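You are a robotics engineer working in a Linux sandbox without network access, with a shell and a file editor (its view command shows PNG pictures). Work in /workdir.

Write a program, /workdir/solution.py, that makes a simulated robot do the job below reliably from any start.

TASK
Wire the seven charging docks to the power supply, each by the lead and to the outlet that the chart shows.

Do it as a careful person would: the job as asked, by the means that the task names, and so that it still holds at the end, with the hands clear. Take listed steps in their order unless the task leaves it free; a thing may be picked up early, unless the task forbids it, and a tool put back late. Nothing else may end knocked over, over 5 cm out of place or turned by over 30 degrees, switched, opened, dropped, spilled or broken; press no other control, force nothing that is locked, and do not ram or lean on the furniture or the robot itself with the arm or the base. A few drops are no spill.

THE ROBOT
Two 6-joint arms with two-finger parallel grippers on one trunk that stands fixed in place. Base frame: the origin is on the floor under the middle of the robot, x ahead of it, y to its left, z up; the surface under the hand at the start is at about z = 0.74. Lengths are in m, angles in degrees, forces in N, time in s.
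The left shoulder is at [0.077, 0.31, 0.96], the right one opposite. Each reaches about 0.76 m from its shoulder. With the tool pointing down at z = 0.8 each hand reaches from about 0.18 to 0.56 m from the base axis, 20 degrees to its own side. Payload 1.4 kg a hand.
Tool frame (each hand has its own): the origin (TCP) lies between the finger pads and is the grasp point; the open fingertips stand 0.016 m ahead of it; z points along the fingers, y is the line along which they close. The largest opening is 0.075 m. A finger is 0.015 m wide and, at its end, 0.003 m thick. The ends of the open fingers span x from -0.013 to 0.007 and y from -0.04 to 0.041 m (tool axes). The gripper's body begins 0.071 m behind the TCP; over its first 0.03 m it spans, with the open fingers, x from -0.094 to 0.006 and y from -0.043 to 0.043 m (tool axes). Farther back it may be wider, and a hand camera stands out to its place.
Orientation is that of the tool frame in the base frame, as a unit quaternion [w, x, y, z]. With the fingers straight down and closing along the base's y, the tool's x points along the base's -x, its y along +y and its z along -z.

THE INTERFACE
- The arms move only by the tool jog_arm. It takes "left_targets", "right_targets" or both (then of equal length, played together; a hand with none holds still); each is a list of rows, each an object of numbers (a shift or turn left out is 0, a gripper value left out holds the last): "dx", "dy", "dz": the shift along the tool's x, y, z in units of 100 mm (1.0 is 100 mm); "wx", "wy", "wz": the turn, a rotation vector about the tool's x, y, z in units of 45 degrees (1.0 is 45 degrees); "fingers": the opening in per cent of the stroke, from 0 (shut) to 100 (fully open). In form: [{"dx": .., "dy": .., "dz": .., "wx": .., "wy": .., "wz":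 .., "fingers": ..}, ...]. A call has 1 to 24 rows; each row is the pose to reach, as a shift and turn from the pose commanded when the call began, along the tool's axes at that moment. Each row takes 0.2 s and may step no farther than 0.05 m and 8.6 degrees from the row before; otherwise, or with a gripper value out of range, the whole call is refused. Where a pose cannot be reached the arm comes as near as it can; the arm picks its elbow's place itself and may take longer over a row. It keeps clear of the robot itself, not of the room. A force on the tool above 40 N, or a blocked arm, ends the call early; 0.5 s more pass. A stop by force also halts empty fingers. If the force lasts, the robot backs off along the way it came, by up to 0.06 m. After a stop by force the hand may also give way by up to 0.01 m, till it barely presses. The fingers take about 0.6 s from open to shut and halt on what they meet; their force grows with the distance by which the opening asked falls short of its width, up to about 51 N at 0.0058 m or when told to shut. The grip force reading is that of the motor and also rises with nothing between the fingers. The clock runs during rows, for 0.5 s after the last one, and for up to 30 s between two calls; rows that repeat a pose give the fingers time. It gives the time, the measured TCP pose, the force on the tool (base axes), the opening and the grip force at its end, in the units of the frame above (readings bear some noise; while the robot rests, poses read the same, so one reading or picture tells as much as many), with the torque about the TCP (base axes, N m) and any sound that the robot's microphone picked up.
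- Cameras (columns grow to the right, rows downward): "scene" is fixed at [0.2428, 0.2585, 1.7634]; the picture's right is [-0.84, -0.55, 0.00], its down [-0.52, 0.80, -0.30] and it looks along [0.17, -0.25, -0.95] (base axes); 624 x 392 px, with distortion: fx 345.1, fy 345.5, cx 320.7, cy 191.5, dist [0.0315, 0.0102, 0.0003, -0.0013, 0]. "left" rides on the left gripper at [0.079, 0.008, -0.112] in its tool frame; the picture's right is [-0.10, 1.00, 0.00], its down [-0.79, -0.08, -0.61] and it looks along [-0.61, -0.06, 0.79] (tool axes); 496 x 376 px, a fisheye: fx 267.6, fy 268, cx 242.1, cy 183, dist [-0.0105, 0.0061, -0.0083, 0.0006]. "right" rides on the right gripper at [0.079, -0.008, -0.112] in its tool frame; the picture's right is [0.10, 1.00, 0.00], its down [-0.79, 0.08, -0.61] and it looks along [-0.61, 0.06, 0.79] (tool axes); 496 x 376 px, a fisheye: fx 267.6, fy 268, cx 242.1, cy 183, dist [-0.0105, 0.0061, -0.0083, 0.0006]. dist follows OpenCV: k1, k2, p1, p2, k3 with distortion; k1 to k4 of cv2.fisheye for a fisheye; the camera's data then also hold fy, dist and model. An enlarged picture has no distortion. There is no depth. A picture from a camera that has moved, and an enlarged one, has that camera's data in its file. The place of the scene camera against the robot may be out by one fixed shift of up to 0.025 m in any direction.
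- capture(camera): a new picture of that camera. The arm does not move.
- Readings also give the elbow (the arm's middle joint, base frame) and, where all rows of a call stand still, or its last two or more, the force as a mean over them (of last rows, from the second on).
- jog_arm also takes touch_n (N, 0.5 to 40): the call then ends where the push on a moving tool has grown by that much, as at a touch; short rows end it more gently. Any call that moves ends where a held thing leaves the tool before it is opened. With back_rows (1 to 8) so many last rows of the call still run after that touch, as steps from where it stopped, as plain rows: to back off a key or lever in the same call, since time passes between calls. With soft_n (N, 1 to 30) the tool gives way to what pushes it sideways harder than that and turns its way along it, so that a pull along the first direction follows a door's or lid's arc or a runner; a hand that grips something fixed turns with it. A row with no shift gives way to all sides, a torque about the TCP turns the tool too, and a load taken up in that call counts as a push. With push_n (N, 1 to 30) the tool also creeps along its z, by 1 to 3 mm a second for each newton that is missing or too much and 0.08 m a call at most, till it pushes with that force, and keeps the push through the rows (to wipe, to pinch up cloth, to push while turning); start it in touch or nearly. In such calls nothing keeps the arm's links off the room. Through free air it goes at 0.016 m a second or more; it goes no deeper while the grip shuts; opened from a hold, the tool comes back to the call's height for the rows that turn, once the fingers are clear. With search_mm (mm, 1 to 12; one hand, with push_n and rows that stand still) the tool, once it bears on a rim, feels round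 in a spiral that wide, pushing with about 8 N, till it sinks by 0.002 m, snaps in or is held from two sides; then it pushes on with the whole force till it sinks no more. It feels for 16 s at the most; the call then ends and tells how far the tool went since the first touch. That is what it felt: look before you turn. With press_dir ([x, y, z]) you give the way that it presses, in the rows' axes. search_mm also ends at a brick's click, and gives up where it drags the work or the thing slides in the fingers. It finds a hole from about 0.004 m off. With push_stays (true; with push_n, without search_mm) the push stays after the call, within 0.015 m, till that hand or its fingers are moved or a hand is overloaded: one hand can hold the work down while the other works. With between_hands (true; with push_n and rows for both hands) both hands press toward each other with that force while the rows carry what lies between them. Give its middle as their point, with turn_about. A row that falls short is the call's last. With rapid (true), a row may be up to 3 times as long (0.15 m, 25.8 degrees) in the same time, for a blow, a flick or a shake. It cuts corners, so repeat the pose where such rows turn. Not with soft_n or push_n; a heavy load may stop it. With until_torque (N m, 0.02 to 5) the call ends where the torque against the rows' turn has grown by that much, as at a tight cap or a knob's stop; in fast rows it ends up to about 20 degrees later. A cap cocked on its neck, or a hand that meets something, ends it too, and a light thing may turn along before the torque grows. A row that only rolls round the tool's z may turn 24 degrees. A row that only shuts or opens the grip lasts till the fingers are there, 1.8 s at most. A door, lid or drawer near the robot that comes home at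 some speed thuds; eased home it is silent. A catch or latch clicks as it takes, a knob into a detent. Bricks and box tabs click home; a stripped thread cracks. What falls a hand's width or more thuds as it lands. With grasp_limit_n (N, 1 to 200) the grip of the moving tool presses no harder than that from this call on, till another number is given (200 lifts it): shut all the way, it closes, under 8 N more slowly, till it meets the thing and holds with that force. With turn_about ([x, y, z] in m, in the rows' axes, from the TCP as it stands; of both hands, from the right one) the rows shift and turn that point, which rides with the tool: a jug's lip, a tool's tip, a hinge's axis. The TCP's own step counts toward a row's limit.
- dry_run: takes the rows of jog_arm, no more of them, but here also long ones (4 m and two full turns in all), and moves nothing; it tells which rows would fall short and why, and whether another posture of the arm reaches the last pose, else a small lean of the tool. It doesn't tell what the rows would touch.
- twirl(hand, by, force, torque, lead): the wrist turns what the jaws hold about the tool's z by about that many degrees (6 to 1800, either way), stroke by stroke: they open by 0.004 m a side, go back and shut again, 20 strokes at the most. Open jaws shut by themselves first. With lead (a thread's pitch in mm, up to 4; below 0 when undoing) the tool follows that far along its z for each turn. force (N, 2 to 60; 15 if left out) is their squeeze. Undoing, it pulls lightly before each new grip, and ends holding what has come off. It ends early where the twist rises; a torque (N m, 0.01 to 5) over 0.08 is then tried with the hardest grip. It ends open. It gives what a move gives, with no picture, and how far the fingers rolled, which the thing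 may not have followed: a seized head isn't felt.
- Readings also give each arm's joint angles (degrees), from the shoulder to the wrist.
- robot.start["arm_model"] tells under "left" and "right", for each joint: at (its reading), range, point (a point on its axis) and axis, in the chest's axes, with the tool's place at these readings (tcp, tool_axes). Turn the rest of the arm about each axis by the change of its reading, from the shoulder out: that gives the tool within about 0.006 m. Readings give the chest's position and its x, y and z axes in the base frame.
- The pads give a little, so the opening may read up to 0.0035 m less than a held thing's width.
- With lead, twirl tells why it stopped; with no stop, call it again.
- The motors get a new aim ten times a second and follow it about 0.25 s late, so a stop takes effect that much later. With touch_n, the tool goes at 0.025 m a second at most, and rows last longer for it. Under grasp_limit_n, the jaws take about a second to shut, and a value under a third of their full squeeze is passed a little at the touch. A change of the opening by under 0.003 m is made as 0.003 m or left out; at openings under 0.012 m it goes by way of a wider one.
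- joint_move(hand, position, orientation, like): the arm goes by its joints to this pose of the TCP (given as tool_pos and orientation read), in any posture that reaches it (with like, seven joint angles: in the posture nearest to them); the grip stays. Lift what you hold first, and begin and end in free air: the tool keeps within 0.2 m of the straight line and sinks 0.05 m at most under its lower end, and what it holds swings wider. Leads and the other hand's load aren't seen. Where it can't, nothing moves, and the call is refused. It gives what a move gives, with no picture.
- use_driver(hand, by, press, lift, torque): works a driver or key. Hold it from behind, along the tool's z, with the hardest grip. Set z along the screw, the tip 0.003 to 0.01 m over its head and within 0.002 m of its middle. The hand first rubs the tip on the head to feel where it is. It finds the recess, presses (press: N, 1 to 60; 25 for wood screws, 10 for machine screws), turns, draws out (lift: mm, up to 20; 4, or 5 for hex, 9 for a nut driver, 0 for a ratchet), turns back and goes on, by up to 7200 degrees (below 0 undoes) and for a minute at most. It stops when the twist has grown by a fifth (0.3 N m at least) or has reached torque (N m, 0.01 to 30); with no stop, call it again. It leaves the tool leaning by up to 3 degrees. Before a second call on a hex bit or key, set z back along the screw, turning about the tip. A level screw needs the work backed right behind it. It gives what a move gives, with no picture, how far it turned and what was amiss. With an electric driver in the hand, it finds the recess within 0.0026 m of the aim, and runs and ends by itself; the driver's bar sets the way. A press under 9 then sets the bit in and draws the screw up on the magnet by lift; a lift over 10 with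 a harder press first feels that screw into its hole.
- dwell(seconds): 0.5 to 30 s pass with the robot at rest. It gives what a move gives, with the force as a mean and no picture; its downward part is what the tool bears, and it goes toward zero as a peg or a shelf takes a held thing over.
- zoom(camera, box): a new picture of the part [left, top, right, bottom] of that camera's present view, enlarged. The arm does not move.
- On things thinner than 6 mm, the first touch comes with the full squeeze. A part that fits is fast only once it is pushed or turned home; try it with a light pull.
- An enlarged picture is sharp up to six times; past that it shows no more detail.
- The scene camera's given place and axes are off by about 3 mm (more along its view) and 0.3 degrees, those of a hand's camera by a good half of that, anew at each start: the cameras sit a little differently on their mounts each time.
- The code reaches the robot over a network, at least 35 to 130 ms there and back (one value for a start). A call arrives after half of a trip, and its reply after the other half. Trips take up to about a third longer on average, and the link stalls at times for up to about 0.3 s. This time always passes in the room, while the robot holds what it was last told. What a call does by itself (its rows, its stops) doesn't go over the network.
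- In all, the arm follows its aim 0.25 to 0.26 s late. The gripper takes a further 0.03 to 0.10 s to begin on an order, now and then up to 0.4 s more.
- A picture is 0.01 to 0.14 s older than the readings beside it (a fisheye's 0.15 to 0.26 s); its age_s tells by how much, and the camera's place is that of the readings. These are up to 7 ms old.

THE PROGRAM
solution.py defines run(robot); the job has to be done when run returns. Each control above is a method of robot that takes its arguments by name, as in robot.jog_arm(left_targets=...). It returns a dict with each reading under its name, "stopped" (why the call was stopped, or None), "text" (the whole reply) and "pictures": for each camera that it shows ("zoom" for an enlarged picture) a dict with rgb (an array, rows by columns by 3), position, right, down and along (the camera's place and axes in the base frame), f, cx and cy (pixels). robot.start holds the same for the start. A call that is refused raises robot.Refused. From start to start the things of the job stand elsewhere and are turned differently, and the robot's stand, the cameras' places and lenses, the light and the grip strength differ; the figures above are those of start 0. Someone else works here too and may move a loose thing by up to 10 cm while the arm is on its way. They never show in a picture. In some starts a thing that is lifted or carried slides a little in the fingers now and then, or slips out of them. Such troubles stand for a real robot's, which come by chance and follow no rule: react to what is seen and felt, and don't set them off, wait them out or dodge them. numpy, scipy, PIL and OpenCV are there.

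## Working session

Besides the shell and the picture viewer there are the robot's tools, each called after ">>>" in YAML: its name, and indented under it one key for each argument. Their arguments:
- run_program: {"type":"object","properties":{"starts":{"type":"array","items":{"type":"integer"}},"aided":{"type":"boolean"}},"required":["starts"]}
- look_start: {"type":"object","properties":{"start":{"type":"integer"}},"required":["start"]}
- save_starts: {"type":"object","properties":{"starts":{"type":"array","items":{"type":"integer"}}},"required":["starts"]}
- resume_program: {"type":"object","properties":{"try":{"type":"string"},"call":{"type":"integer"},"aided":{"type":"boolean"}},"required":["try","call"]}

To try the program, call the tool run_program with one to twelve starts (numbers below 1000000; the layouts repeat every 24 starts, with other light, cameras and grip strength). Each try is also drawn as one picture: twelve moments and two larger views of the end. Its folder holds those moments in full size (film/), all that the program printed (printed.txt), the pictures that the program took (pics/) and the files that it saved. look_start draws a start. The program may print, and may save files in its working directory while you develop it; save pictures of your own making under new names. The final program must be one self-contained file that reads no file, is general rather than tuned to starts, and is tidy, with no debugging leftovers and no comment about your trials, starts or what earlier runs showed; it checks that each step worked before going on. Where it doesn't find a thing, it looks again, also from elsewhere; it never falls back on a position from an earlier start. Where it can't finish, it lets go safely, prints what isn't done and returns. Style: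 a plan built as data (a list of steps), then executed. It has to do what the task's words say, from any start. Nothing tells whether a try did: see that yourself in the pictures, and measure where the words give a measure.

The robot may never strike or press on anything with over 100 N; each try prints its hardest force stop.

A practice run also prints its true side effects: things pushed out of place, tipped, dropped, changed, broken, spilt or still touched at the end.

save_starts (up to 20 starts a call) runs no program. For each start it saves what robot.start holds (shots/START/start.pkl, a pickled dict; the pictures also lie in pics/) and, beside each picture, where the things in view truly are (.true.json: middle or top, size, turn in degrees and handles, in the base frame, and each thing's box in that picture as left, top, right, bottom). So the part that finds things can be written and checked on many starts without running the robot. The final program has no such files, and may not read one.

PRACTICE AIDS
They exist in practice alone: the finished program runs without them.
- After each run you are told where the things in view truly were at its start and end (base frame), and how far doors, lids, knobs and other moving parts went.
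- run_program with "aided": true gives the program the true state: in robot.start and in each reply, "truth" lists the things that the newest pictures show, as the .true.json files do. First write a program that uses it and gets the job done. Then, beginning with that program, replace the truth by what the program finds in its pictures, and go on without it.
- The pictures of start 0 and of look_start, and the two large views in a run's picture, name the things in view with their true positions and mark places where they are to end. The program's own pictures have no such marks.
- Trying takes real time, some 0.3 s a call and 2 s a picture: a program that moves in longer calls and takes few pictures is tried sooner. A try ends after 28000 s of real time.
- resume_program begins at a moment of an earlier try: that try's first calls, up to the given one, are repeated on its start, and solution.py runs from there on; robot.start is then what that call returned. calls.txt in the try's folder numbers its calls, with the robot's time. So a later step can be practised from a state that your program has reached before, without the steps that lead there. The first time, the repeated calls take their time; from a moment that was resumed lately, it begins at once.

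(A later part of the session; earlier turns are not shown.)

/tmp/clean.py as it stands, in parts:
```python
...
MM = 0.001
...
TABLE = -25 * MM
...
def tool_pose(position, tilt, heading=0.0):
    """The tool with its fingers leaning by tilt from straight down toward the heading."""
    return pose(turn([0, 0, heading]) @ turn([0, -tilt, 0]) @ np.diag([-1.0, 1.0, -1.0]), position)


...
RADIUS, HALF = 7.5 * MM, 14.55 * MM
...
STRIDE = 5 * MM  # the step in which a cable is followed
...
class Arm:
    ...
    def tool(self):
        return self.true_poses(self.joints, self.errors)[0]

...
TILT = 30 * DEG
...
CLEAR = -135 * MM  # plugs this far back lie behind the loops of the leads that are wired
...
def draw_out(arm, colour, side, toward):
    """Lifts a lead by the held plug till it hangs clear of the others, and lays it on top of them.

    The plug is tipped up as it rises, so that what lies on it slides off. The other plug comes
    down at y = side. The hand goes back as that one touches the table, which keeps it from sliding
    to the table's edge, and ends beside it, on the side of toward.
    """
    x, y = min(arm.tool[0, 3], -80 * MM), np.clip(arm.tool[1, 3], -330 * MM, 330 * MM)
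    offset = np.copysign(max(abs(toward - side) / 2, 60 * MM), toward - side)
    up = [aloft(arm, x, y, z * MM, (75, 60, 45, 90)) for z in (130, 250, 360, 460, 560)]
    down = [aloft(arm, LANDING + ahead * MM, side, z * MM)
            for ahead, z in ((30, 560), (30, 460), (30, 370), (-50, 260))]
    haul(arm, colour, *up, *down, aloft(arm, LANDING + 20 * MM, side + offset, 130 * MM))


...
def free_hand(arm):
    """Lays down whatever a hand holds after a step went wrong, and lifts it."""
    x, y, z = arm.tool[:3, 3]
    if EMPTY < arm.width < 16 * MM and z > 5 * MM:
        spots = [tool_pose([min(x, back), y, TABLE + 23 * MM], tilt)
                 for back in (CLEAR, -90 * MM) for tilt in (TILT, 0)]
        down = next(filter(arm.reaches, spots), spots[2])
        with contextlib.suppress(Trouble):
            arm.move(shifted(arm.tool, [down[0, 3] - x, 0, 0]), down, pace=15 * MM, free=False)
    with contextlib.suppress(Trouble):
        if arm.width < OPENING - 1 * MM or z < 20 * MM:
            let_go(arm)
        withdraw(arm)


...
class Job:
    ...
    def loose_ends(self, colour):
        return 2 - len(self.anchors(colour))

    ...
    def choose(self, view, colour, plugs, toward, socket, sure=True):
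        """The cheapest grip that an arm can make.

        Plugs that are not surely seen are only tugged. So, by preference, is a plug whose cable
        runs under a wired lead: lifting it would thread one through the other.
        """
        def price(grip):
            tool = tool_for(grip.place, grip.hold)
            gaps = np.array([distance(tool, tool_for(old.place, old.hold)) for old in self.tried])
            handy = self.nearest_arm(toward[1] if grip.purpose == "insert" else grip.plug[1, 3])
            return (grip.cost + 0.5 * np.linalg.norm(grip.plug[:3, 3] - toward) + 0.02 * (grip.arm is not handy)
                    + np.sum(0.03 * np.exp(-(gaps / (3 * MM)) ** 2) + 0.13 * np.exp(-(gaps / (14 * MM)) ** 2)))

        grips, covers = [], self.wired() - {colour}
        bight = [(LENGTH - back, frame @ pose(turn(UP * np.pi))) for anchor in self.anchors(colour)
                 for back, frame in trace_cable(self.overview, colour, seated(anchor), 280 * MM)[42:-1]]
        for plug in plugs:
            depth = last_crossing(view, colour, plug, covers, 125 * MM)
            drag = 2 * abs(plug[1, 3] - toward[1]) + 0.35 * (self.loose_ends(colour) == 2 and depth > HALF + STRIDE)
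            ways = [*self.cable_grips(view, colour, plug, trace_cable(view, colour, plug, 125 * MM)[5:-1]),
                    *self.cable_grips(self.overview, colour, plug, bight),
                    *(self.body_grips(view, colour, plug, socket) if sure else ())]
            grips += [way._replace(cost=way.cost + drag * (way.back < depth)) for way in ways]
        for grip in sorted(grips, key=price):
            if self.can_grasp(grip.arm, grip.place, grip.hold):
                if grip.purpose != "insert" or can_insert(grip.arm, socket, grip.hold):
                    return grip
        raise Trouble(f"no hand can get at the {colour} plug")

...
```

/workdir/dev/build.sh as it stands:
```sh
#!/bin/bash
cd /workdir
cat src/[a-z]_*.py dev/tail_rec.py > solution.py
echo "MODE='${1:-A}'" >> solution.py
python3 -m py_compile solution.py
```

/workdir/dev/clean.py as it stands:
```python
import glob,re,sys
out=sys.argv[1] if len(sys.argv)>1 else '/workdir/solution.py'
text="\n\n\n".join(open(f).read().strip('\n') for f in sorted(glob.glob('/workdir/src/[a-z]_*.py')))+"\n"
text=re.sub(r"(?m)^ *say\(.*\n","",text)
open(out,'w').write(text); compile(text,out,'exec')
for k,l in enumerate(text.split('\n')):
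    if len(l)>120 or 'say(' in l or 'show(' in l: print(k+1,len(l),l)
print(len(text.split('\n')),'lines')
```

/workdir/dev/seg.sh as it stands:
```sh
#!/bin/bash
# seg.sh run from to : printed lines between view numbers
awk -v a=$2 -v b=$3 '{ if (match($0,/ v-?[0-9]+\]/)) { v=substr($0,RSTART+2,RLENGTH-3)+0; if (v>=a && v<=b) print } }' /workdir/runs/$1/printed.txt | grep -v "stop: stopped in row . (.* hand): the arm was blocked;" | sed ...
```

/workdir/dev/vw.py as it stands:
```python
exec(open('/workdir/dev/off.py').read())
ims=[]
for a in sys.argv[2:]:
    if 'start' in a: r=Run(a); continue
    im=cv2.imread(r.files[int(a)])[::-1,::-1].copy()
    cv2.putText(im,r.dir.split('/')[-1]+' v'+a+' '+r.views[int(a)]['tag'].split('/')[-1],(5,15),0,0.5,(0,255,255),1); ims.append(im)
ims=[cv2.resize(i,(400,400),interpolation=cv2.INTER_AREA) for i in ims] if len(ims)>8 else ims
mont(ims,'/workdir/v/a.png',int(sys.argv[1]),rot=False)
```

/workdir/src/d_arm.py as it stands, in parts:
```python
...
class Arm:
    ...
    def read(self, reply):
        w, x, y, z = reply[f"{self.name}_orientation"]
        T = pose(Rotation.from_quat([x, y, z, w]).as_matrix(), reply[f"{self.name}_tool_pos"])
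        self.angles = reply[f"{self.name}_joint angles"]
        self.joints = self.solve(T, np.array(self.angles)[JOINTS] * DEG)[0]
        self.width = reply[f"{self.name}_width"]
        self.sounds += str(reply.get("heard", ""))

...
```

View /workdir/v/a.png

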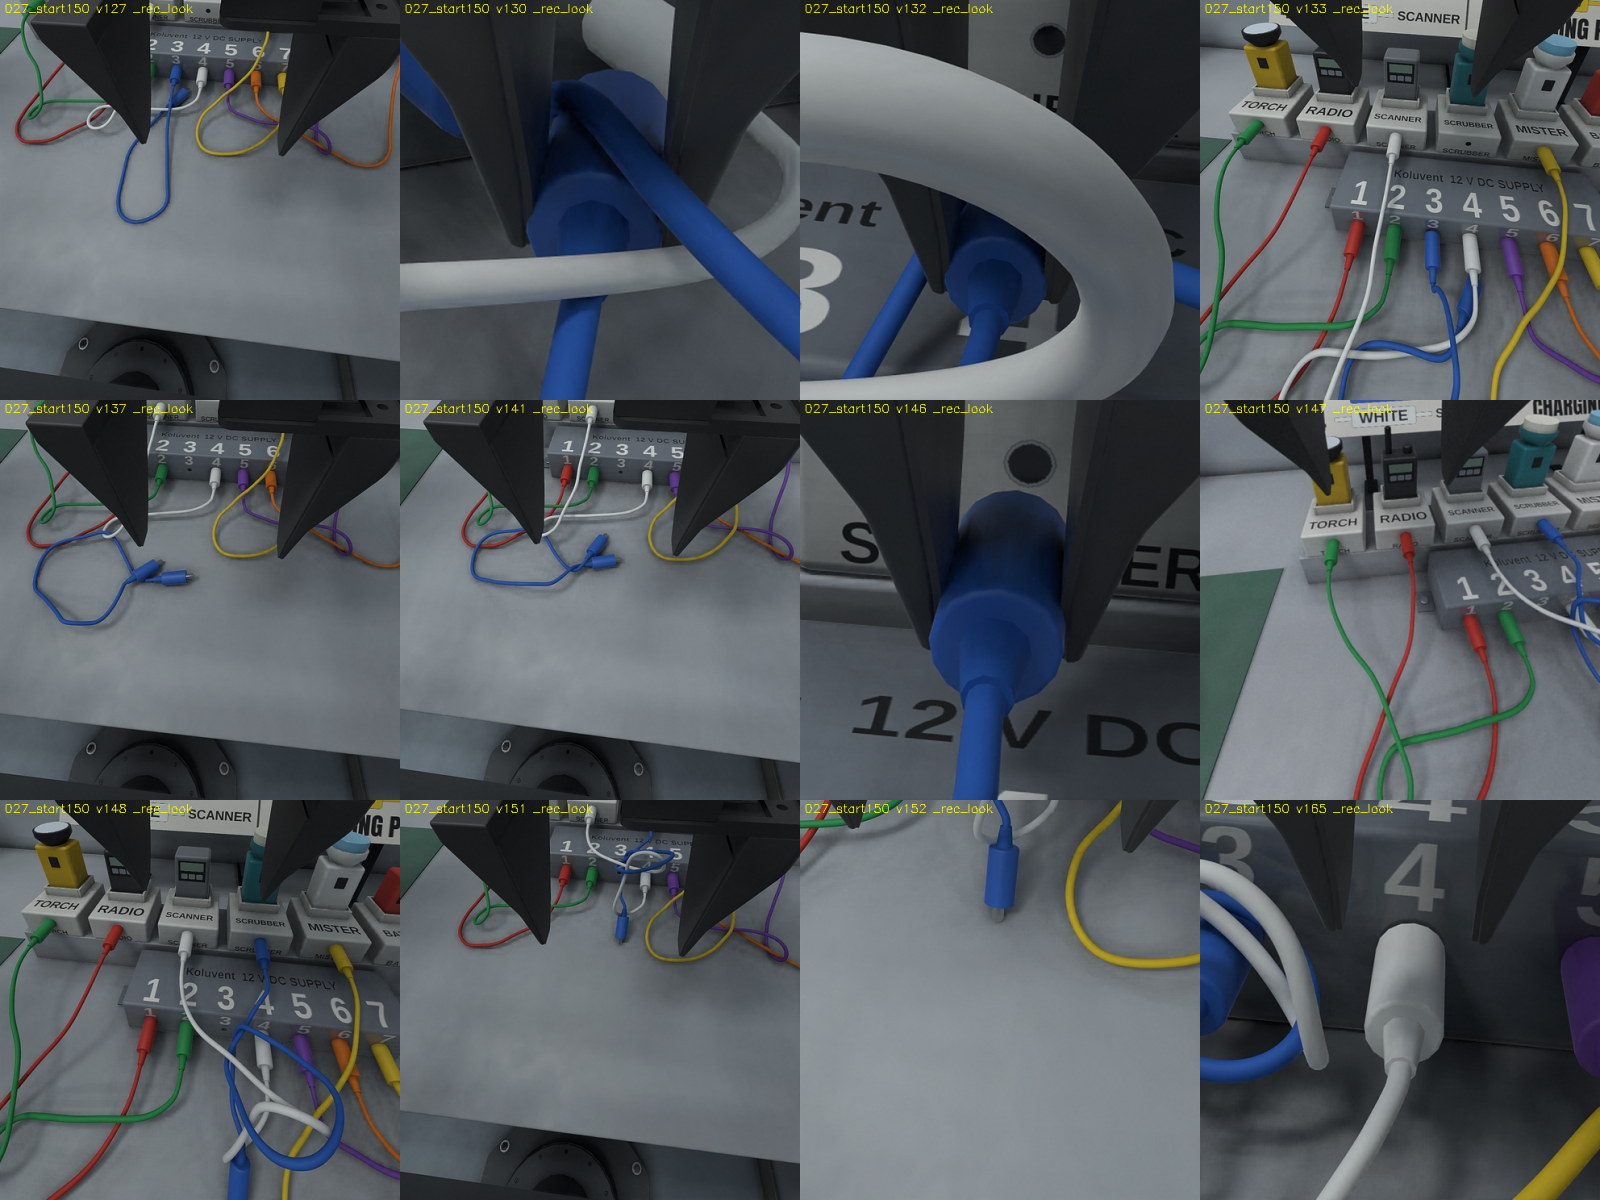

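```bash
cd /workdir; python3 - <<'E'
import glob,re
for d in sorted(glob.glob('runs/02[67]*')):
    t=open(d+'/printed.txt').read().splitlines(); out=[]
    for s in ('mister','scrubber'):
        i=next((i for i,l in enumerate(t) if f"connect ('{s} dock" in l),None)
        if i is None: continue
        drew=any('draw out' in l for l in t[max(j for j in range(i) if 'connect (' in t[j]):i])
        l=next(l for l in t[i:] if 'choice' in l); c=next(l for l in t[i:] if 'crossing' in l)
        m=re.search(r'choice (\w+) \w+ ([\d.]+) \(([-\d.]+) ([-\d.]+) [-\d.]+ h([-\d.]+)',l)
        out.append('%s %-6s %s x%5.0f y%5.0f h%5.0f cr%4s'%('D' if drew else '-',m[1],m[2],float(m[3]),float(m[4]),float(m[5]),c.split()[-1]))
    print(d[5:],t[0],' | '.join(out))
E
dev/seg.sh 027_start150 120 125 150 | grep -v "near\|poke\|hover\|crossing" | cut -c1-110 | head -30; python3 dev/vw.py 4 027_start150 121 122 125 128
```

```text
026_start144 MODE X D insert 0.02 x -270 y  -38 h  102 cr   0 | D insert 0.02 x -164 y  -42 h -111 cr   0
026_start145 MODE X D insert 0.01 x  -53 y  -13 h   16 cr   0 | D insert 0.13 x  -69 y    4 h  -52 cr   0
026_start146 MODE X D insert 0.27 x  -67 y  -40 h    7 cr   0 | D tug    0.32 x -290 y   62 h  123 cr   0
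026_start147 MODE X D insert 0.00 x  -58 y  -29 h   10 cr   0 | D insert 0.01 x -198 y  -32 h  -64 cr   0
026_start149 MODE X D insert 0.00 x -186 y  -35 h   69 cr   0 | D insert 0.00 x -119 y  -42 h  -22 cr   0
026_start152 MODE X D insert 0.00 x  -85 y  -26 h   34 cr   0 | D insert 0.13 x  -66 y  -10 h   -4 cr   0
026_start153 MODE X D insert 0.00 x -184 y  -28 h   66 cr   0 | D insert 0.01 x -153 y  -33 h  -38 cr   0
026_start157 MODE X D insert 0.02 x -103 y  -52 h   -9 cr   0
026_start158 MODE X D insert 0.00 x -232 y   16 h   96 cr   0 | D insert 0.06 x -170 y  -54 h -114 cr   0
026_start161 MODE X D tug    0.33 x -279 y  -66 h  108 cr   0 | D insert 0.00 x -130 y    3 h  -60 cr   0
026_start163 MODE X D insert 0.01 x  -97 y  -42 h   64 cr   0 | D insert 0.00 x -150 y    0 h  -46 cr   0
026_start166 MODE X D tug    0.28 x  -49 y  -40 h   14 cr  15 | D tug    0.29 x  -70 y  103 h   60 cr  10
027_start148 MODE B D tug    0.27 x  -67 y  -56 h    3 cr  10 | D insert 0.00 x  -90 y  -41 h  -15 cr   0
027_start150 MODE B D tug    0.27 x  -39 y  -43 h    2 cr  10 | D insert 0.07 x  -45 y   30 h  -33 cr  35
027_start151 MODE B D insert 0.00 x -140 y  -25 h   45 cr   0 | D insert 0.09 x -147 y  -62 h  -56 cr   0
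027_start154 MODE B D insert 0.02 x -104 y  -58 h   10 cr   0 | - tug    0.29 x -134 y  -17 h -109 cr   0
027_start155 MODE B D tug    0.27 x  -55 y  -42 h    5 cr   0 | D insert 0.10 x -130 y  -37 h   -6 cr   0
027_start156 MODE B - insert 0.00 x -134 y   38 h   84 cr   0 | D insert 0.22 x  -51 y  -33 h  -49 cr   0
027_start159 MODE B D insert 0.11 x  -92 y  -48 h   59 cr   0 | D insert 0.17 x -104 y  -26 h  -85 cr   0
027_start160 MODE B D insert 0.00 x -117 y  -47 h   78 cr   0 | D insert 0.12 x -108 y  -59 h  -67 cr   0
027_start162 MODE B D insert 0.00 x -162 y  -31 h   34 cr   0 | D insert 0.06 x -136 y -105 h  -43 cr   0
027_start164 MODE B D insert 0.05 x  -43 y  -24 h    9 cr   0 | D move   0.31 x -142 y  -40 h  -94 cr   0
027_start165 MODE B D insert 0.14 x  -88 y  -52 h    3 cr   0 | D insert 0.05 x -136 y  -24 h  -10 cr   0
027_start181 MODE B D insert 0.22 x  -77 y  -32 h   60 cr  80 | D move   0.24 x -140 y -102 h  -87 cr   0
[c605 v120] held (8.6 -0.1 -10.7 h-0.1 p1.5) 0.94 heel [-5.95 0.1 -6.01] expected [-6.62 0.08 -5.67] w 0.0133
[c605 v120] socket True [ 0. -0.82 -0.51] tip [-13.29 -0.07 0.42] bias [-0.08 0.11 -0.3 -0.12 0.15 -0. ] elbow
[c610 v120] push (4, 4) [ 4.81 -0.74 1.63] 0.0133 
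[c611 v120] push (8, 11, 11) [ 9.96 -2.04 3.03] 0.0133 
[c612 v120] push (11, 15, 18, 20, 20) [14.32 -0.77 2.54] 0.0133 snap
[c616 v120] ===== wire ('blue', 'outlet 3', 'scrubber dock')
[c616 v120] ===== connect ('outlet 3',)
[c620 v121] survey left 236 blue(-125.4 268.3 -19.5 h0.4 p-7.6) blue(-119.9 199.6 -19.3 h-4.0 p-5.7)
[c622 v122] choice insert right 0.01 (-117.7 200.4 -19.8 h-4.0 p-0.9) 1 place (-117.7 200.4 -19.8 h-4.0 p-0.9)
[c631 v123] down 1.5 [-1.04 -0.88 1.48]
[c632 v123] grip 0.0133
[c634 v124] held (12.6 -0.0 -11.7 h-0.3 p2.1) 0.88 heel [-10.01 -0.04 -4.77] expected [-8.17 0. -4.08] w 0.013
[c634 v124] fit True draped False
[c634 v124] draw out -30.0
[c635 v124] haul (-135.7 202.7 71.2 h-1.8 p21.8) strain 0.9 0.0133
[c636 v124] haul (-133.7 202.2 129.4 h0.2 p45.0) strain 0.5 0.0133
[c637 v124] haul (-131.2 201.3 189.8 h0.2 p45.1) strain 0.6 0.0133
[c638 v124] haul (-133.8 203.7 249.1 h-0.3 p44.9) strain 0.7 0.0133
[c639 v124] haul (-131.9 201.5 305.3 h-0.3 p44.9) strain 0.6 0.0133
[c640 v124] haul (-134.4 204.0 360.2 h0.2 p44.9) strain 0.9 0.0133
[c641 v124] haul (-134.1 202.1 410.9 h0.6 p52.1) strain 1.3 0.0133
[c642 v124] haul (-133.9 201.5 465.2 h-0.8 p59.9) strain 1.7 0.0133
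[c643 v124] haul (-134.9 170.4 516.8 h-1.3 p60.2) strain 0.7 0.0133
[c644 v124] haul (-133.3 144.1 563.4 h0.2 p60.0) strain 0.9 0.0133
[c645 v124] haul (-108.4 84.1 565.4 h0.2 p60.2) strain 0.7 0.0133
[c646 v124] haul (-81.2 27.3 564.7 h-0.9 p60.1) strain 0.8 0.0133
[c647 v124] haul (-55.8 -30.1 565.1 h0.1 p60.3) strain 0.4 0.0133
[c648 v124] haul (-62.0 -27.7 509.6 h0.3 p45.3) strain 0.2 0.0133
[c649 v124] haul (-74.4 -29.7 454.4 h-0.1 p30.0) strain 0.2 0.0133
[c650 v124] haul (-77.0 -29.7 406.7 h-0.1 p15.1) strain 0.5 0.0133
```

View /workdir/v/a.png

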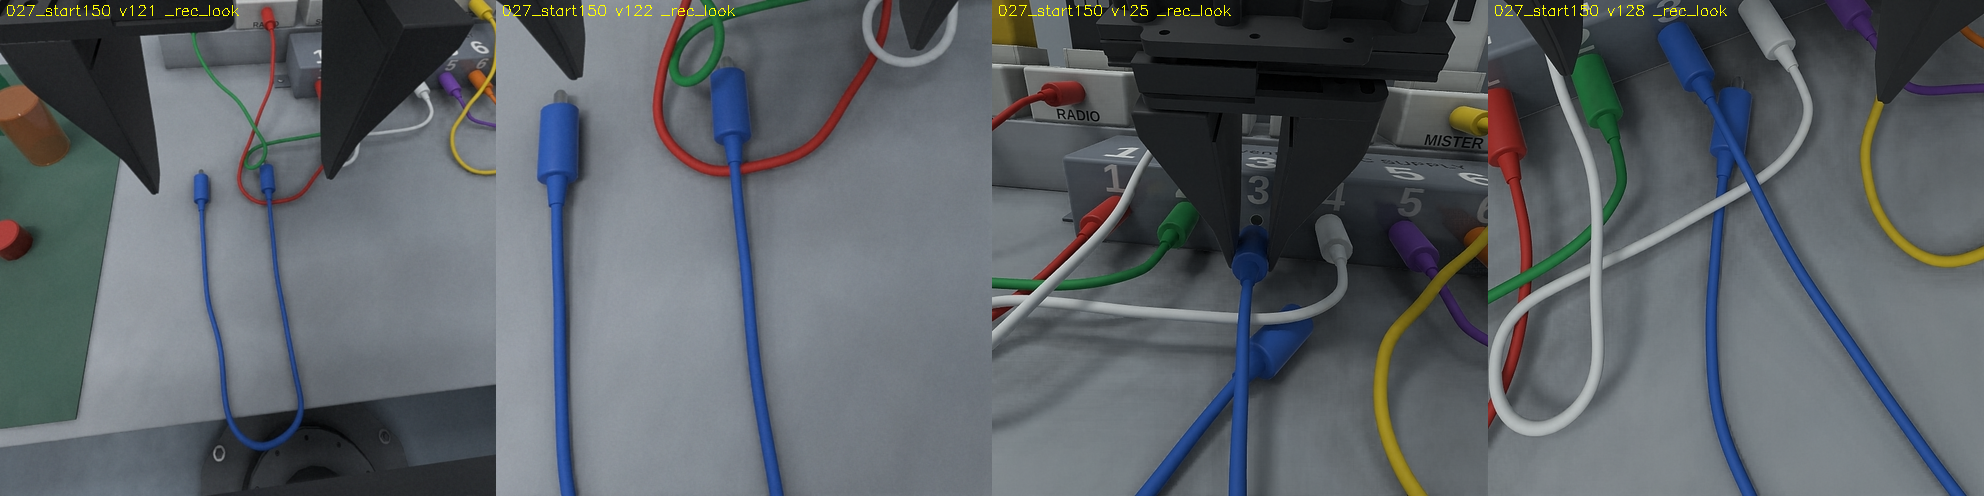

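```bash
cd /workdir; python3 - <<'E'
import glob,re
for d in sorted(glob.glob('runs/02[12367]*')):
    if '156' in d: continue
    t=open(d+'/printed.txt').read().splitlines()
    cur=''
    for i,l in enumerate(t):
        if '=====' in l: cur=l.split('=====')[1]
        if 'choice' in l and 'dock' in cur and 'connect' in cur and 'crossing' in t[i-1] and int(t[i-1].split()[-1])>=20:
            m=re.search(r'v(\d+)\] choice (\w+) \w+ ([\d.]+) \(([-\d.]+) ([-\d.]+) [-\d.]+ h([-\d.]+)',l)
            j=next((j for j in range(i+1,len(t)) if '=====' in t[j]),len(t)); seg=t[i+1:j]
            ev=[re.sub(r'\[.*?\] ','',x)[:45] for x in seg if re.search('TROUBLE|choice|draped True',x)]
            st=max([float(x.split('strain ')[1].split()[0]) for x in seg if 'strain' in x] or [0])
            print(d[5:],cur[10:20],'cr',t[i-1].split()[-1],m.groups(),'strain',st,[e[:24] for e in ev])
E
```

```text
021_start50 'scrubber  cr 20 ('121', 'tug', '0.27', '-110.3', '194.2', '46.8') strain 0.6 ['choice insert right 0.00']
021_start56 'scrubber  cr 45 ('136', 'tug', '0.66', '-34.8', '78.8', '-3.9') strain 0 ['TROUBLE the blue cable i']
021_start56 'scrubber  cr 124 ('139', 'tug', '0.77', '-29.1', '77.9', '14.4') strain 8.4 ['TROUBLE the blue lead is']
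021_start56 'scrubber  cr 79 ('142', 'tug', '0.52', '-21.3', '87.0', '48.7') strain 0 ['TROUBLE the blue cable i']
021_start56 'scrubber  cr 84 ('145', 'tug', '0.70', '-16.3', '89.3', '49.3') strain 0 ['TROUBLE the blue cable i']
021_start56 'scrubber  cr 80 ('148', 'tug', '0.70', '-19.9', '92.3', '50.0') strain 8.0 ['TROUBLE the blue lead is']
021_start56 'scrubber  cr 70 ('156', 'move', '0.58', '-25.6', '173.0', '91.2') strain 1.9 ['choice insert right 0.33', 'TROUBLE the blue plug is']
021_start56 'scrubber  cr 49 ('160', 'insert', '0.33', '-114.5', '139.6', '144.9') strain 0 ['TROUBLE the blue plug is']
021_start56 'scrubber  cr 54 ('163', 'insert', '0.34', '-110.0', '144.9', '143.8') strain 0 ['TROUBLE the blue plug is']
021_start56 'scrubber  cr 56 ('176', 'insert', '0.34', '-104.2', '146.9', '132.2') strain 0.5 []
021_start57 'scrubber  cr 35 ('133', 'tug', '0.28', '-120.0', '219.2', '61.8') strain 0.5 ['choice insert right 0.00']
021_start58 'mister do cr 35 ('115', 'tug', '0.31', '-93.7', '125.0', '70.2') strain 0 ['TROUBLE the yellow cable']
021_start58 'mister do cr 134 ('118', 'insert', '0.53', '-92.2', '125.2', '77.5') strain 0 ['TROUBLE the fingers miss']
021_start58 'pager doc cr 94 ('127', 'tug', '0.36', '-133.3', '-119.8', '-80.4') strain 0.5 ['choice tug left 0.59 (-1', 'TROUBLE the fingers miss']
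021_start58 'pager doc cr 98 ('130', 'tug', '0.59', '-105.5', '-96.6', '-58.6') strain 0 ['TROUBLE the fingers miss']
021_start58 'pager doc cr 122 ('133', 'insert', '0.59', '-103.8', '-99.1', '-59.5') strain 3.4 []
021_start58 'mister do cr 30 ('147', 'insert', '0.25', '-130.7', '32.3', '79.1') strain 1.2 []
021_start91 'battery d cr 79 ('124', 'insert', '0.20', '-49.2', '-278.8', '-46.5') strain 0.3 []
021_start91 'scrubber  cr 89 ('152', 'insert', '0.36', '-79.4', '75.5', '-52.3') strain 0 ['TROUBLE the fingers miss']
021_start91 'scrubber  cr 93 ('155', 'insert', '0.25', '-59.7', '63.7', '-48.7') strain 0.6 ['choice insert right 0.17']
021_start91 'scrubber  cr 81 ('159', 'insert', '0.17', '-90.0', '74.1', '-21.6') strain 0.6 []
022_start59 'torch doc cr 50 ('67', 'tug', '0.31', '-30.8', '120.4', '-9.5') strain 0.4 ['choice insert left 0.17 ']
022_start84 'scrubber  cr 25 ('119', 'tug', '0.28', '-110.0', '153.9', '75.4') strain 0.5 ['choice insert right 0.01']
022_start89 'scrubber  cr 35 ('138', 'tug', '0.29', '-117.0', '236.7', '55.4') strain 0.5 ['choice insert right 0.00']
022_start92 'scrubber  cr 20 ('134', 'tug', '0.27', '-106.7', '217.4', '43.5') strain 0.4 ['choice insert right 0.00']
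023_start128 'scrubber  cr 70 ('160', 'tug', '0.36', '-52.2', '183.0', '42.9') strain 0.6 ['choice insert right 0.08']
023_start129 'scrubber  cr 35 ('122', 'tug', '0.28', '-115.4', '224.3', '49.2') strain 0.3 ['choice insert right 0.00']
023_start131 'torch doc cr 55 ('68', 'tug', '0.32', '-28.4', '118.7', '170.5') strain 0.4 ['choice tug left 0.39 (-7', 'choice tug left 0.43 (-7', 'choice insert left 0.08 ', 'choice insert left 0.00 ']
023_start131 'torch doc cr 20 ('71', 'tug', '0.39', '-71.0', '137.1', '2.2') strain 0.4 ['choice tug left 0.43 (-7', 'choice insert left 0.08 ', 'choice insert left 0.00 ']
023_start131 'scrubber  cr 25 ('162', 'tug', '0.29', '-116.4', '194.4', '73.8') strain 0.7 ['choice insert right 0.00']
023_start133 'mister do cr 45 ('159', 'insert', '0.94', '-63.9', '72.7', '114.6') strain 0 ['TROUBLE the yellow plug ']
023_start133 'mister do cr 50 ('162', 'tug', '0.37', '-60.9', '69.9', '118.3') strain 0 ['TROUBLE the yellow cable']
023_start133 'mister do cr 50 ('169', 'tug', '0.48', '-61.6', '70.6', '117.6') strain 0 ['TROUBLE the yellow cable']
023_start133 'mister do cr 50 ('172', 'tug', '0.67', '-61.2', '70.0', '118.2') strain 0 ['TROUBLE the yellow cable']
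023_start133 'mister do cr 50 ('179', 'tug', '0.71', '-61.9', '69.4', '117.7') strain 0 ['TROUBLE the yellow cable']
023_start133 'mister do cr 50 ('182', 'insert', '0.93', '-61.8', '70.0', '117.3') strain 0 ['TROUBLE the fingers miss', 'TROUBLE these may not be']
023_start139 'battery d cr 80 ('106', 'insert', '0.17', '-42.6', '-267.1', '-43.2') strain 0.4 []
023_start139 'scanner d cr 135 ('151', 'insert', '0.27', '-4.2', '201.8', '25.8') strain 0 ['TROUBLE the fingers miss']
023_start139 'scanner d cr 65 ('154', 'insert', '0.27', '2.4', '215.2', '29.2') strain 0.5 []
023_start139 'scrubber  cr 145 ('166', 'tug', '0.63', '-54.3', '81.9', '2.2') strain 0.2 ['choice tug right 0.49 (-', 'TROUBLE the blue cable i']
023_start139 'radio doc cr 40 ('176', 'tug', '0.65', '-43.4', '55.5', '142.1') strain 0.3 ['choice move right 0.44 (', 'TROUBLE the red plug is ']
023_start139 'radio doc cr 50 ('239', 'move', '0.59', '-97.0', '219.6', '161.2') strain 1.6 ['choice move right 0.37 (', 'choice insert left 0.00 ']
023_start139 'radio doc cr 80 ('243', 'move', '0.37', '-135.5', '237.0', '87.0') strain 1.6 ['choice insert left 0.00 ']
026_start147 'battery d cr 40 ('105', 'insert', '0.05', '-94.9', '-204.6', '-59.0') strain 1.9 []
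027_start150 'battery d cr 105 ('98', 'insert', '0.23', '-78.2', '-295.5', '-73.6') strain 0.4 []
027_start150 'scrubber  cr 35 ('128', 'insert', '0.07', '-44.6', '30.3', '-33.3') strain 3.4 ['TROUBLE the blue plug si']
027_start150 'scrubber  cr 115 ('138', 'move', '0.28', '-168.9', '38.5', '-81.7') strain 0.7 ['choice insert right 0.14']
027_start150 'scrubber  cr 105 ('142', 'insert', '0.14', '-122.8', '61.3', '-25.3') strain 0.7 []
027_start155 'torch doc cr 40 ('67', 'tug', '0.30', '-28.1', '119.7', '-8.6') strain 0.6 ['choice tug left 0.36 (-8', 'choice insert left 0.00 ']
027_start181 'mister do cr 80 ('148', 'insert', '0.22', '-77.0', '-32.1', '60.1') strain 0.4 []
```

```bash
cd /workdir; python3 - <<'E'
p='src/g_job.py'; s=open(p).read()
a='''            drag = 2 * abs(plug[1, 3] - toward[1]) + 0.35 * (self.loose_ends(colour) == 2 and depth > HALF + STRIDE)
'''
b='''            caught = depth > HALF + STRIDE and (self.loose_ends(colour) == 2 or depth < 50 * MM)
            drag = 2 * abs(plug[1, 3] - toward[1]) + 0.35 * caught
'''
assert a in s; open(p,'w').write(s.replace(a,b))
p='src/f_hand.py'; s=open(p).read()
a='''    x, y = min(arm.tool[0, 3], -80 * MM), np.clip(arm.tool[1, 3], -330 * MM, 330 * MM)
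'''
b='''    x, y = np.clip(arm.tool[:2, 3], (-170 * MM, -330 * MM), (-80 * MM, 330 * MM))
'''
assert a in s; s=s.replace(a,b)
a='''        spots = [tool_pose([min(x, back), y, TABLE + 23 * MM], tilt)
                 for back in (CLEAR, -90 * MM) for tilt in (TILT, 0)]
'''
b='''        spots = [tool_pose([back, y, TABLE + 23 * MM], tilt) for back in (CLEAR, -90 * MM) for tilt in (TILT, 0)]
'''
assert a in s; s=s.replace(a,b)
open(p,'w').write(s)
E
diff -r src_old27 src; python3 dev/clean.py && cp solution.py dev/solution_clean_28.py; dev/build.sh B
```

```text
diff -r src_old27/a_base.py src/a_base.py
112c112
<     """An enlarged picture and the pose of its camera."""
---
>     """An enlarged picture, evened out by a gain for each colour, and the pose of its camera."""
114,116c114,118
<     def __init__(self, picture, camera):
<         self.rgb = picture["rgb"].astype(np.float32)
<         self.grey = np.log(self.rgb.mean(axis=2) + 4)
---
>     def __init__(self, picture, camera, gain):
>         evened = (picture["rgb"] * gain).astype(np.float32)
>         glare = 1.15 * evened.max(axis=2, keepdims=True)  # stands in for values that are off the scale
>         self.rgb = np.where(picture["rgb"] >= 254, glare, evened)
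>         self.grey = np.log(evened.mean(axis=2) + 4)
diff -r src_old27/c_plugs.py src/c_plugs.py
43,46d42
<         top = rgb.max(axis=2)
<         plain = (top - rgb.min(axis=2) < 0.3 * top) & (top > 60)
<         cast = np.median(rgb[plain], axis=0) if plain.sum() > 500 else np.ones(3)
<         rgb = (rgb * cast.mean() / cast).astype(np.float32)
diff -r src_old27/d_arm.py src/d_arm.py
7a8
> GREY = 100  # the middling brightness that pictures are brought to
20a22,27
> def even_gain(tones):
>     """The gain for each colour that takes out a camera's cast and gives it the usual brightness."""
>     levels = tones.mean(axis=1, keepdims=True)
>     return GREY / np.median(levels) / np.median(tones / levels, axis=0)
> 
> 
51a59
>         self.tones = []  # the middling colour of each picture; the bench and the station are grey
189c197,198
<         return View(picture, self.camera)
---
>         self.tones.append(np.median(picture["rgb"], axis=(0, 1)) + 1)
>         return View(picture, self.camera, even_gain(np.array(self.tones)))
diff -r src_old27/f_hand.py src/f_hand.py
176c176
<     x, y = min(arm.tool[0, 3], -80 * MM), np.clip(arm.tool[1, 3], -330 * MM, 330 * MM)
---
>     x, y = np.clip(arm.tool[:2, 3], (-170 * MM, -330 * MM), (-80 * MM, 330 * MM))
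300,301c300
<         spots = [tool_pose([min(x, back), y, TABLE + 23 * MM], tilt)
<                  for back in (CLEAR, -90 * MM) for tilt in (TILT, 0)]
---
>         spots = [tool_pose([back, y, TABLE + 23 * MM], tilt) for back in (CLEAR, -90 * MM) for tilt in (TILT, 0)]
diff -r src_old27/g_job.py src/g_job.py
171c171,172
<             drag = 2 * abs(plug[1, 3] - toward[1]) + 0.35 * (self.loose_ends(colour) == 2 and depth > HALF + STRIDE)
---
>             caught = depth > HALF + STRIDE and (self.loose_ends(colour) == 2 or depth < 50 * MM)
>             drag = 2 * abs(plug[1, 3] - toward[1]) + 0.35 * caught
1715 lines
```

>>> run_program:
  starts: [156,168,169,170,171,172,173,174,175,176,177,178]
  aided: false

```text
start 156: the program ran to its end; ended at 988 s after 676 calls; force stops 0; side effects: none; picture: runs/028_start156/film.png
truly, at the start (base frame, m): red lead middle [0.393, 0.223, 0.743]; red plug middle [0.486, 0.259, 0.747], turned 125.0 degrees; red plug middle [0.512, 0.221, 0.747], turned 125.0 degrees; blue lead middle [0.281, 0.196, 0.743]; blue plug middle [0.397, 0.178, 0.747], turned 70.0 degrees; blue plug middle [0.382, 0.134, 0.747], turned 70.0 degrees; yellow lead middle [0.281, 0.078, 0.743]; yellow plug middle [0.397, 0.095, 0.747], turned 87.0 degrees; yellow plug middle [0.394, 0.049, 0.747], turned 87.0 degrees; green lead middle [0.347, 0.02, 0.743]; green plug middle [0.466, 0.003, 0.747], turned 54.0 degrees; green plug middle [0.439, -0.034, 0.747], turned 53.0 degrees; white lead middle [0.279, -0.092, 0.743]; white plug middle [0.396, -0.095, 0.747], turned 77.0 degrees; white plug middle [0.386, -0.14, 0.747], turned 77.0 degrees; orange lead middle [0.311, -0.22, 0.743]
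truly, at the end (base frame, m): red lead middle [0.445, 0.188, 0.767]; red plug middle [0.556, 0.16, 0.819], turned 90.0 degrees; red plug middle [0.481, 0.1, 0.764], turned 90.0 degrees; blue lead middle [0.436, -0.044, 0.776]; blue plug middle [0.556, -0.02, 0.819], turned 90.0 degrees; blue plug middle [0.48, 0.02, 0.764], turned 89.0 degrees; yellow lead middle [0.423, -0.088, 0.768]; yellow plug middle [0.556, -0.11, 0.819], turned 90.0 degrees; yellow plug middle [0.481, -0.14, 0.764], turned 90.0 degrees; green lead middle [0.441, 0.176, 0.781]; green plug middle [0.481, 0.06, 0.764], turned 89.0 degrees; green plug middle [0.556, 0.25, 0.819], turned 90.0 degrees; white lead middle [0.435, 0.065, 0.772]; white plug middle [0.481, -0.02, 0.764], turned 90.0 degrees; white plug middle [0.556, 0.07, 0.819], turned 89.0 degrees; orange lead middle [0.424, -0.215, 0.767]
93] w 0.0136
[c617 v120] socket True [0.   1.55 1.26] tip [-12.68  -1.15  -1.45] bias [-0.05  0.14 -0.07 -0.36  0.04 -0.17] elbow 92
[c622 v120] near [-5.23 -0.39 -0.1 ]
[c623 v120] poke [ 5.71 -0.61 -0.57]
[c624 v120]   push (4, 4) [6.99 0.01 0.81] 0.0136 
[c625 v120]   push (8, 11, 11) [11.91  1.2   1.71] 0.0136 
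[c626 v120]   stop: stopped in row 5 (left hand): the arm was blocked; the commanded pose is now the measured one
[c626 v120]   push (11, 15, 18, 20, 20) [16.74 -0.64  0.92] 0.0136 snap
[c630 v120] ===== connect ('scrubber dock',)
[c634 v121] survey right -30 blue(-144.2 -52.8 -19.0 h-93.1 p-1.1)
[c636 v122] crossing 0
[c636 v122] choice insert left 0.10 (-142.2 -52.4 -20.0 h-91.0 p0.8) 1 place (-142.2 -52.4 -20.0 h-91.0 p0.8) hold (10.8 0.0 -15.7 h0.0 p-6.0)
[c640 v123] hover (-142.3 -59.3 -16.4 h-91.1 p2.2) 1.00 (-142.1 -57.0 -15.2 h-91.2 p1.0) 1.00 (-141.2 -54.0 -10.7 h-90.4 p1.8) 0.28 (-142.2 -58.4 -16.0 h-91.1 p1.8) 1.00
[c642 v123] down -0.2 [ 0.28  0.27 -0.19]
[c643 v123] grip 0.0132
[c645 v124] held (9.9 0.3 -14.6 h0.1 p-5.4) 0.86 heel [-6.86 -0.24 -2.92] expected [-8.03  0.   -2.15] w 0.0132
[c645 v124] fit True draped False
[c646 v124]   haul (-142.7 -2.6 82.1 h-91.3 p6.8) strain 0.1 0.0132
[c647 v124]   haul (-88.2 -5.7 82.7 h-61.4 p6.1) strain 0.1 0.0132
[c648 v124]   haul (-32.9 -1.2 84.6 h-30.2 p5.7) strain 0.1 0.0132
[c649 v124]   haul (19.4 -0.9 84.8 h-0.2 p5.4) strain 0.3 0.0132
[c650 v124]   haul (21.4 -1.4 61.7 h0.4 p5.6) strain 0.3 0.0132
[c653 v126] held (8.9 0.4 -14.1 h-0.0 p-5.9) 0.83 heel [-5.79 -0.36 -3.4 ] expected [-6.86 -0.26 -2.92] w 0.0132
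[c653 v126] socket True [0.   0.93 2.12] tip [-13.94   0.06  -3.15] bias [-0.03  0.18 -0.39 -0.13  0.25  0.  ] elbow 67
[c658 v126] near [-3.41  0.21  0.5 ]
[c659 v126] poke [ 5.27  1.64 -0.72]
[c660 v126]   push (4, 4) [7.32 0.82 1.26] 0.0132 
[c661 v126]   push (8, 11, 11) [12.49  2.25  2.26] 0.0132 
[c662 v126]   push (11, 15, 18, 20, 20) [20.33  4.02  4.03] 0.0132 snap
[c666 v126] ===== check_all ()
[c675 v130] shortfalls {'battery dock': [-0.0, -0.0], 'mister dock': [0.4, 0.0], 'outlet 1': [0.2, 0.6], 'outlet 2': [0.0, 0.1], 'outlet 3': [-0.1, -0.0], 'outlet 4': [0.1, -0.0], 'outlet 5': [-0.1, -0.0], 'outlet 6': [-0.0, 0.1], 'outlet 7': [0.1, -0.1], 'pager dock': [0.0], 'radio dock': [-0.5, -0.2], 'scanner dock': [0.0, 0.3], 'scrubber dock': [0.2, 0.4], 'torch dock': [-0.1]} set()
[c675 v130] ===== finish ()
14 of 14 plugs are seen to be fully in
real time 1832 in calls 1780

start 168: the program ran to its end; ended at 1141 s after 778 calls; force stops 0; side effects: none; picture: runs/028_start168/film.png
truly, at the start (base frame, m): red lead middle [0.388, 0.211, 0.743]; red plug middle [0.491, 0.24, 0.747], turned 111.0 degrees; red plug middle [0.508, 0.196, 0.747], turned 111.0 degrees; blue lead middle [0.257, 0.156, 0.743]; blue plug middle [0.37, 0.186, 0.747], turned 94.0 degrees; blue plug middle [0.373, 0.141, 0.747], turned 94.0 degrees; yellow lead middle [0.337, 0.069, 0.743]; yellow plug middle [0.451, 0.094, 0.747], turned 91.0 degrees; yellow plug middle [0.452, 0.048, 0.747], turned 91.0 degrees; green lead middle [0.311, -0.025, 0.743]; green plug middle [0.423, 0.01, 0.747], turned 96.0 degrees; green plug middle [0.427, -0.036, 0.747], turned 96.0 degrees; white lead middle [0.291, -0.103, 0.743]; white plug middle [0.407, -0.091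, 0.747], turned 84.0 degrees; white plug middle [0.403, -0.137, 0.747], turned 84.0 degrees; orange lead middle [0.329, -0.184, 0.743]
truly, at the end (base frame, m): red lead middle [0.441, 0.187, 0.767]; red plug middle [0.556, 0.16, 0.819], turned 90.0 degrees; red plug middle [0.48, 0.101, 0.765], turned 89.0 degrees; blue lead middle [0.436, -0.044, 0.778]; blue plug middle [0.556, -0.019, 0.819], turned 89.0 degrees; blue plug middle [0.48, 0.021, 0.764], turned 89.0 degrees; yellow lead middle [0.424, -0.086, 0.769]; yellow plug middle [0.556, -0.11, 0.819], turned 90.0 degrees; yellow plug middle [0.481, -0.14, 0.764], turned 90.0 degrees; green lead middle [0.435, 0.175, 0.777]; green plug middle [0.481, 0.061, 0.764], turned 89.0 degrees; green plug middle [0.555, 0.25, 0.818], turned 90.0 degrees; white lead middle [0.435, 0.065, 0.772]; white plug middle [0.481, -0.02, 0.764], turned 90.0 degrees; white plug middle [0.556, 0.07, 0.819], turned 89.0 degrees; orange lead middle [0.424, -0.215, 0.767]
   haul (-88.8 -2.5 84.4 h-54.4 p7.3) strain 0.3 0.0137
[c716 v134]   haul (-31.5 -1.7 85.6 h-26.5 p7.7) strain 0.3 0.0137
[c717 v134]   haul (21.9 -1.4 86.7 h1.1 p8.2) strain 0.4 0.0137
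[c718 v134]   haul (22.6 -1.4 61.7 h1.2 p8.3) strain 0.2 0.0137
[c721 v136] held (5.9 0.2 -15.7 h-1.2 p-7.9) 0.85 heel [-2.85 -0.29 -1.6 ] expected [-3.21 -0.19 -1.49] w 0.0137
[c721 v136] socket True [0.   0.53 1.76] tip [-13.13  -1.02  -2.23] bias [ 0.01 -0.05 -0.12 -0.26  0.38  0.16] elbow 71
[c727 v136] near [-5.82 -0.03 -0.5 ]
[c728 v136] poke [ 5.44 -0.01  0.27]
[c729 v136]   push (4, 4) [7.56 1.49 1.55] 0.0137 
[c730 v136]   push (8, 11, 11) [12.15  4.23  3.02] 0.0137 
[c731 v136]   push (11, 15, 18, 20, 20) [20.41  7.46  4.69] 0.0137 snap
[c735 v136] ===== check_all ()
[c744 v140] shortfalls {'battery dock': [-0.0, -0.2], 'mister dock': [0.2, -0.0], 'outlet 1': [0.2, 0.2], 'outlet 2': [-0.0, 0.1], 'outlet 3': [-0.1, -0.2], 'outlet 4': [-0.2, -0.1], 'outlet 5': [-0.0, 0.2], 'outlet 6': [-0.1, 0.1], 'outlet 7': [0.1, 0.0], 'pager dock': [-0.1], 'radio dock': [-0.3, -0.4], 'scanner dock': [0.7, 0.2], 'scrubber dock': [0.5, -0.0], 'torch dock': [0.9]} set()
[c744 v140] ===== reseat ('torch dock', np.float64(0.000903152039275941))
[c752 v142] hover (63.2 269.1 54.6 h0.2 p-0.6) 1.00 (59.1 269.3 57.4 h-0.2 p-3.2) 0.96 (57.5 269.2 65.9 h-1.3 p0.6) 0.21
[c756 v142] down -0.6 [-0.82 -0.8  -0.65]
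[c757 v142] grip 0.0133
[c758 v142]   push (4, 4) [13.73 -1.07  1.05] 0.0133 
[c759 v142]   stop: stopped in row 3 (left hand): the arm was blocked; the commanded pose is now the measured one
[c759 v142]   push (8, 11, 11) [13.32 -0.96  0.15] 0.0133 
[c761 v142]   stop: stopped in row 7 (left hand): the arm was blocked; the commanded pose is now the measured one
[c761 v142]   push (11, 15, 18, 20, 20) [14.17 -0.22  1.3 ] 0.0133 
[c763 v142]   stop: stopped in row 9 (left hand): the arm was blocked; the commanded pose is now the measured one
[c763 v142]   push (12, 18, 23, 26, 26) [14.43 -0.37  1.66] 0.0133 
[c777 v146] shortfalls {'battery dock': [0.0, -0.1], 'mister dock': [0.3, -0.0], 'outlet 1': [0.1, 0.2], 'outlet 2': [-0.1, -0.1], 'outlet 3': [-0.1, -0.1], 'outlet 4': [-0.2, 0.1], 'outlet 5': [0.0, 0.3], 'outlet 6': [-0.2, 0.1], 'outlet 7': [0.1, -0.0], 'pager dock': [-0.0], 'radio dock': [-0.2, 0.0], 'scanner dock': [0.5, 0.2], 'scrubber dock': [0.5, 0.1], 'torch dock': [0.2]} set()
[c777 v146] ===== finish ()
14 of 14 plugs are seen to be fully in
real time 1993 in calls 1934

start 169: the program ran to its end; ended at 1338 s after 900 calls; force stops 0; side effects: none; picture: runs/028_start169/film.png
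truly, at the start (base frame, m): red lead middle [0.261, 0.035, 0.743]; red plug middle [0.346, 0.116, 0.747], turned 122.0 degrees; red plug middle [0.37, 0.077, 0.747], turned 122.0 degrees; blue lead middle [0.355, -0.02, 0.743]; blue plug middle [0.455, 0.042, 0.747], turned 111.0 degrees; blue plug middle [0.471, -0.002, 0.747], turned 110.0 degrees; yellow lead middle [0.289, -0.07, 0.744]; yellow plug middle [0.404, -0.045, 0.748], turned 93.0 degrees; yellow plug middle [0.405, -0.091, 0.747], turned 91.0 degrees; green lead middle [0.347, -0.131, 0.743]; green plug middle [0.464, -0.129, 0.747], turned 80.0 degrees; green plug middle [0.456, -0.174, 0.747], turned 80.0 degrees; white lead middle [0.276, -0.239, 0.743]; white plug middle [0.391, -0.215, 0.747], turned 90.0 degrees; white plug middle [0.391, -0.261, 0.747], turned 90.0 degrees; orange lead middle [0.403, -0.358, 0.743]
truly, at the end (base frame, m): red lead middle [0.424, 0.019, 0.768]; red plug middle [0.556, 0.01, 0.819], turned 90.0 degrees; red plug middle [0.481, -0.05, 0.764], turned 90.0 degrees; blue lead middle [0.449, -0.194, 0.792]; blue plug middle [0.556, -0.17, 0.819], turned 90.0 degrees; blue plug middle [0.481, -0.13, 0.764], turned 89.0 degrees; yellow lead middle [0.426, -0.233, 0.771]; yellow plug middle [0.481, -0.29, 0.764], turned -90.0 degrees; yellow plug middle [0.556, -0.26, 0.819], turned -90.0 degrees; green lead middle [0.43, 0.022, 0.792]; green plug middle [0.479, -0.089, 0.765], turned 88.0 degrees; green plug middle [0.556, 0.1, 0.819], turned 91.0 degrees; white lead middle [0.434, -0.085, 0.774]; white plug middle [0.481, -0.17, 0.764], turned 89.0 degrees; white plug middle [0.556, -0.08, 0.819], turned 90.0 degrees; orange lead middle [0.424, -0.366,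 0.767]
0.61 (-125.3 1.4 -16.8 h-86.8 p0.5) 1.00
[c842 v153] down 1.3 [ 0.82 -0.57  1.31]
[c843 v153] grip 0.0134
[c845 v154] held (11.5 0.1 -12.9 h-0.1 p-4.9) 0.84 heel [-8.33 -0.09 -4.69] expected [-7.49  0.   -4.17] w 0.0134
[c845 v154] fit False draped False
[c845 v154] put blue (-125.0 40.0 -17.5 h0.0 p0.0)
[c846 v154]   haul (-123.2 38.2 24.2 h0.2 p5.2) strain 0.7 0.0134
[c847 v154]   haul (-124.8 40.4 -0.8 h0.3 p5.0) strain 0.8 0.0134
[c855 v155] survey right 75 blue(-89.6 22.9 -19.4 h-53.0 p-6.0)
[c857 v156] crossing 0
[c857 v156] choice insert right 0.00 (-88.4 17.1 -20.2 h-56.8 p-1.3) 1 place (-88.4 17.1 -20.2 h-56.8 p-1.3) hold (11.0 0.0 -11.0 h0.0 p0.0)
[c860 v157] hover (-87.3 16.8 -18.3 h-56.3 p0.6) 0.94 (-88.9 19.2 -16.2 h-56.3 p-1.4) 0.94 (-92.6 24.9 -11.7 h-57.1 p-4.7) 0.67 (-87.8 17.5 -17.7 h-56.3 p0.1) 0.94
[c862 v157] down 1.6 [-1.36  0.61  1.62]
[c863 v157] grip 0.0134
[c865 v158] held (9.8 -0.2 -12.7 h0.0 p0.8) 0.77 heel [-7.03  0.18 -4.06] expected [-9.71  0.   -4.05] w 0.0133
[c865 v158] fit True draped False
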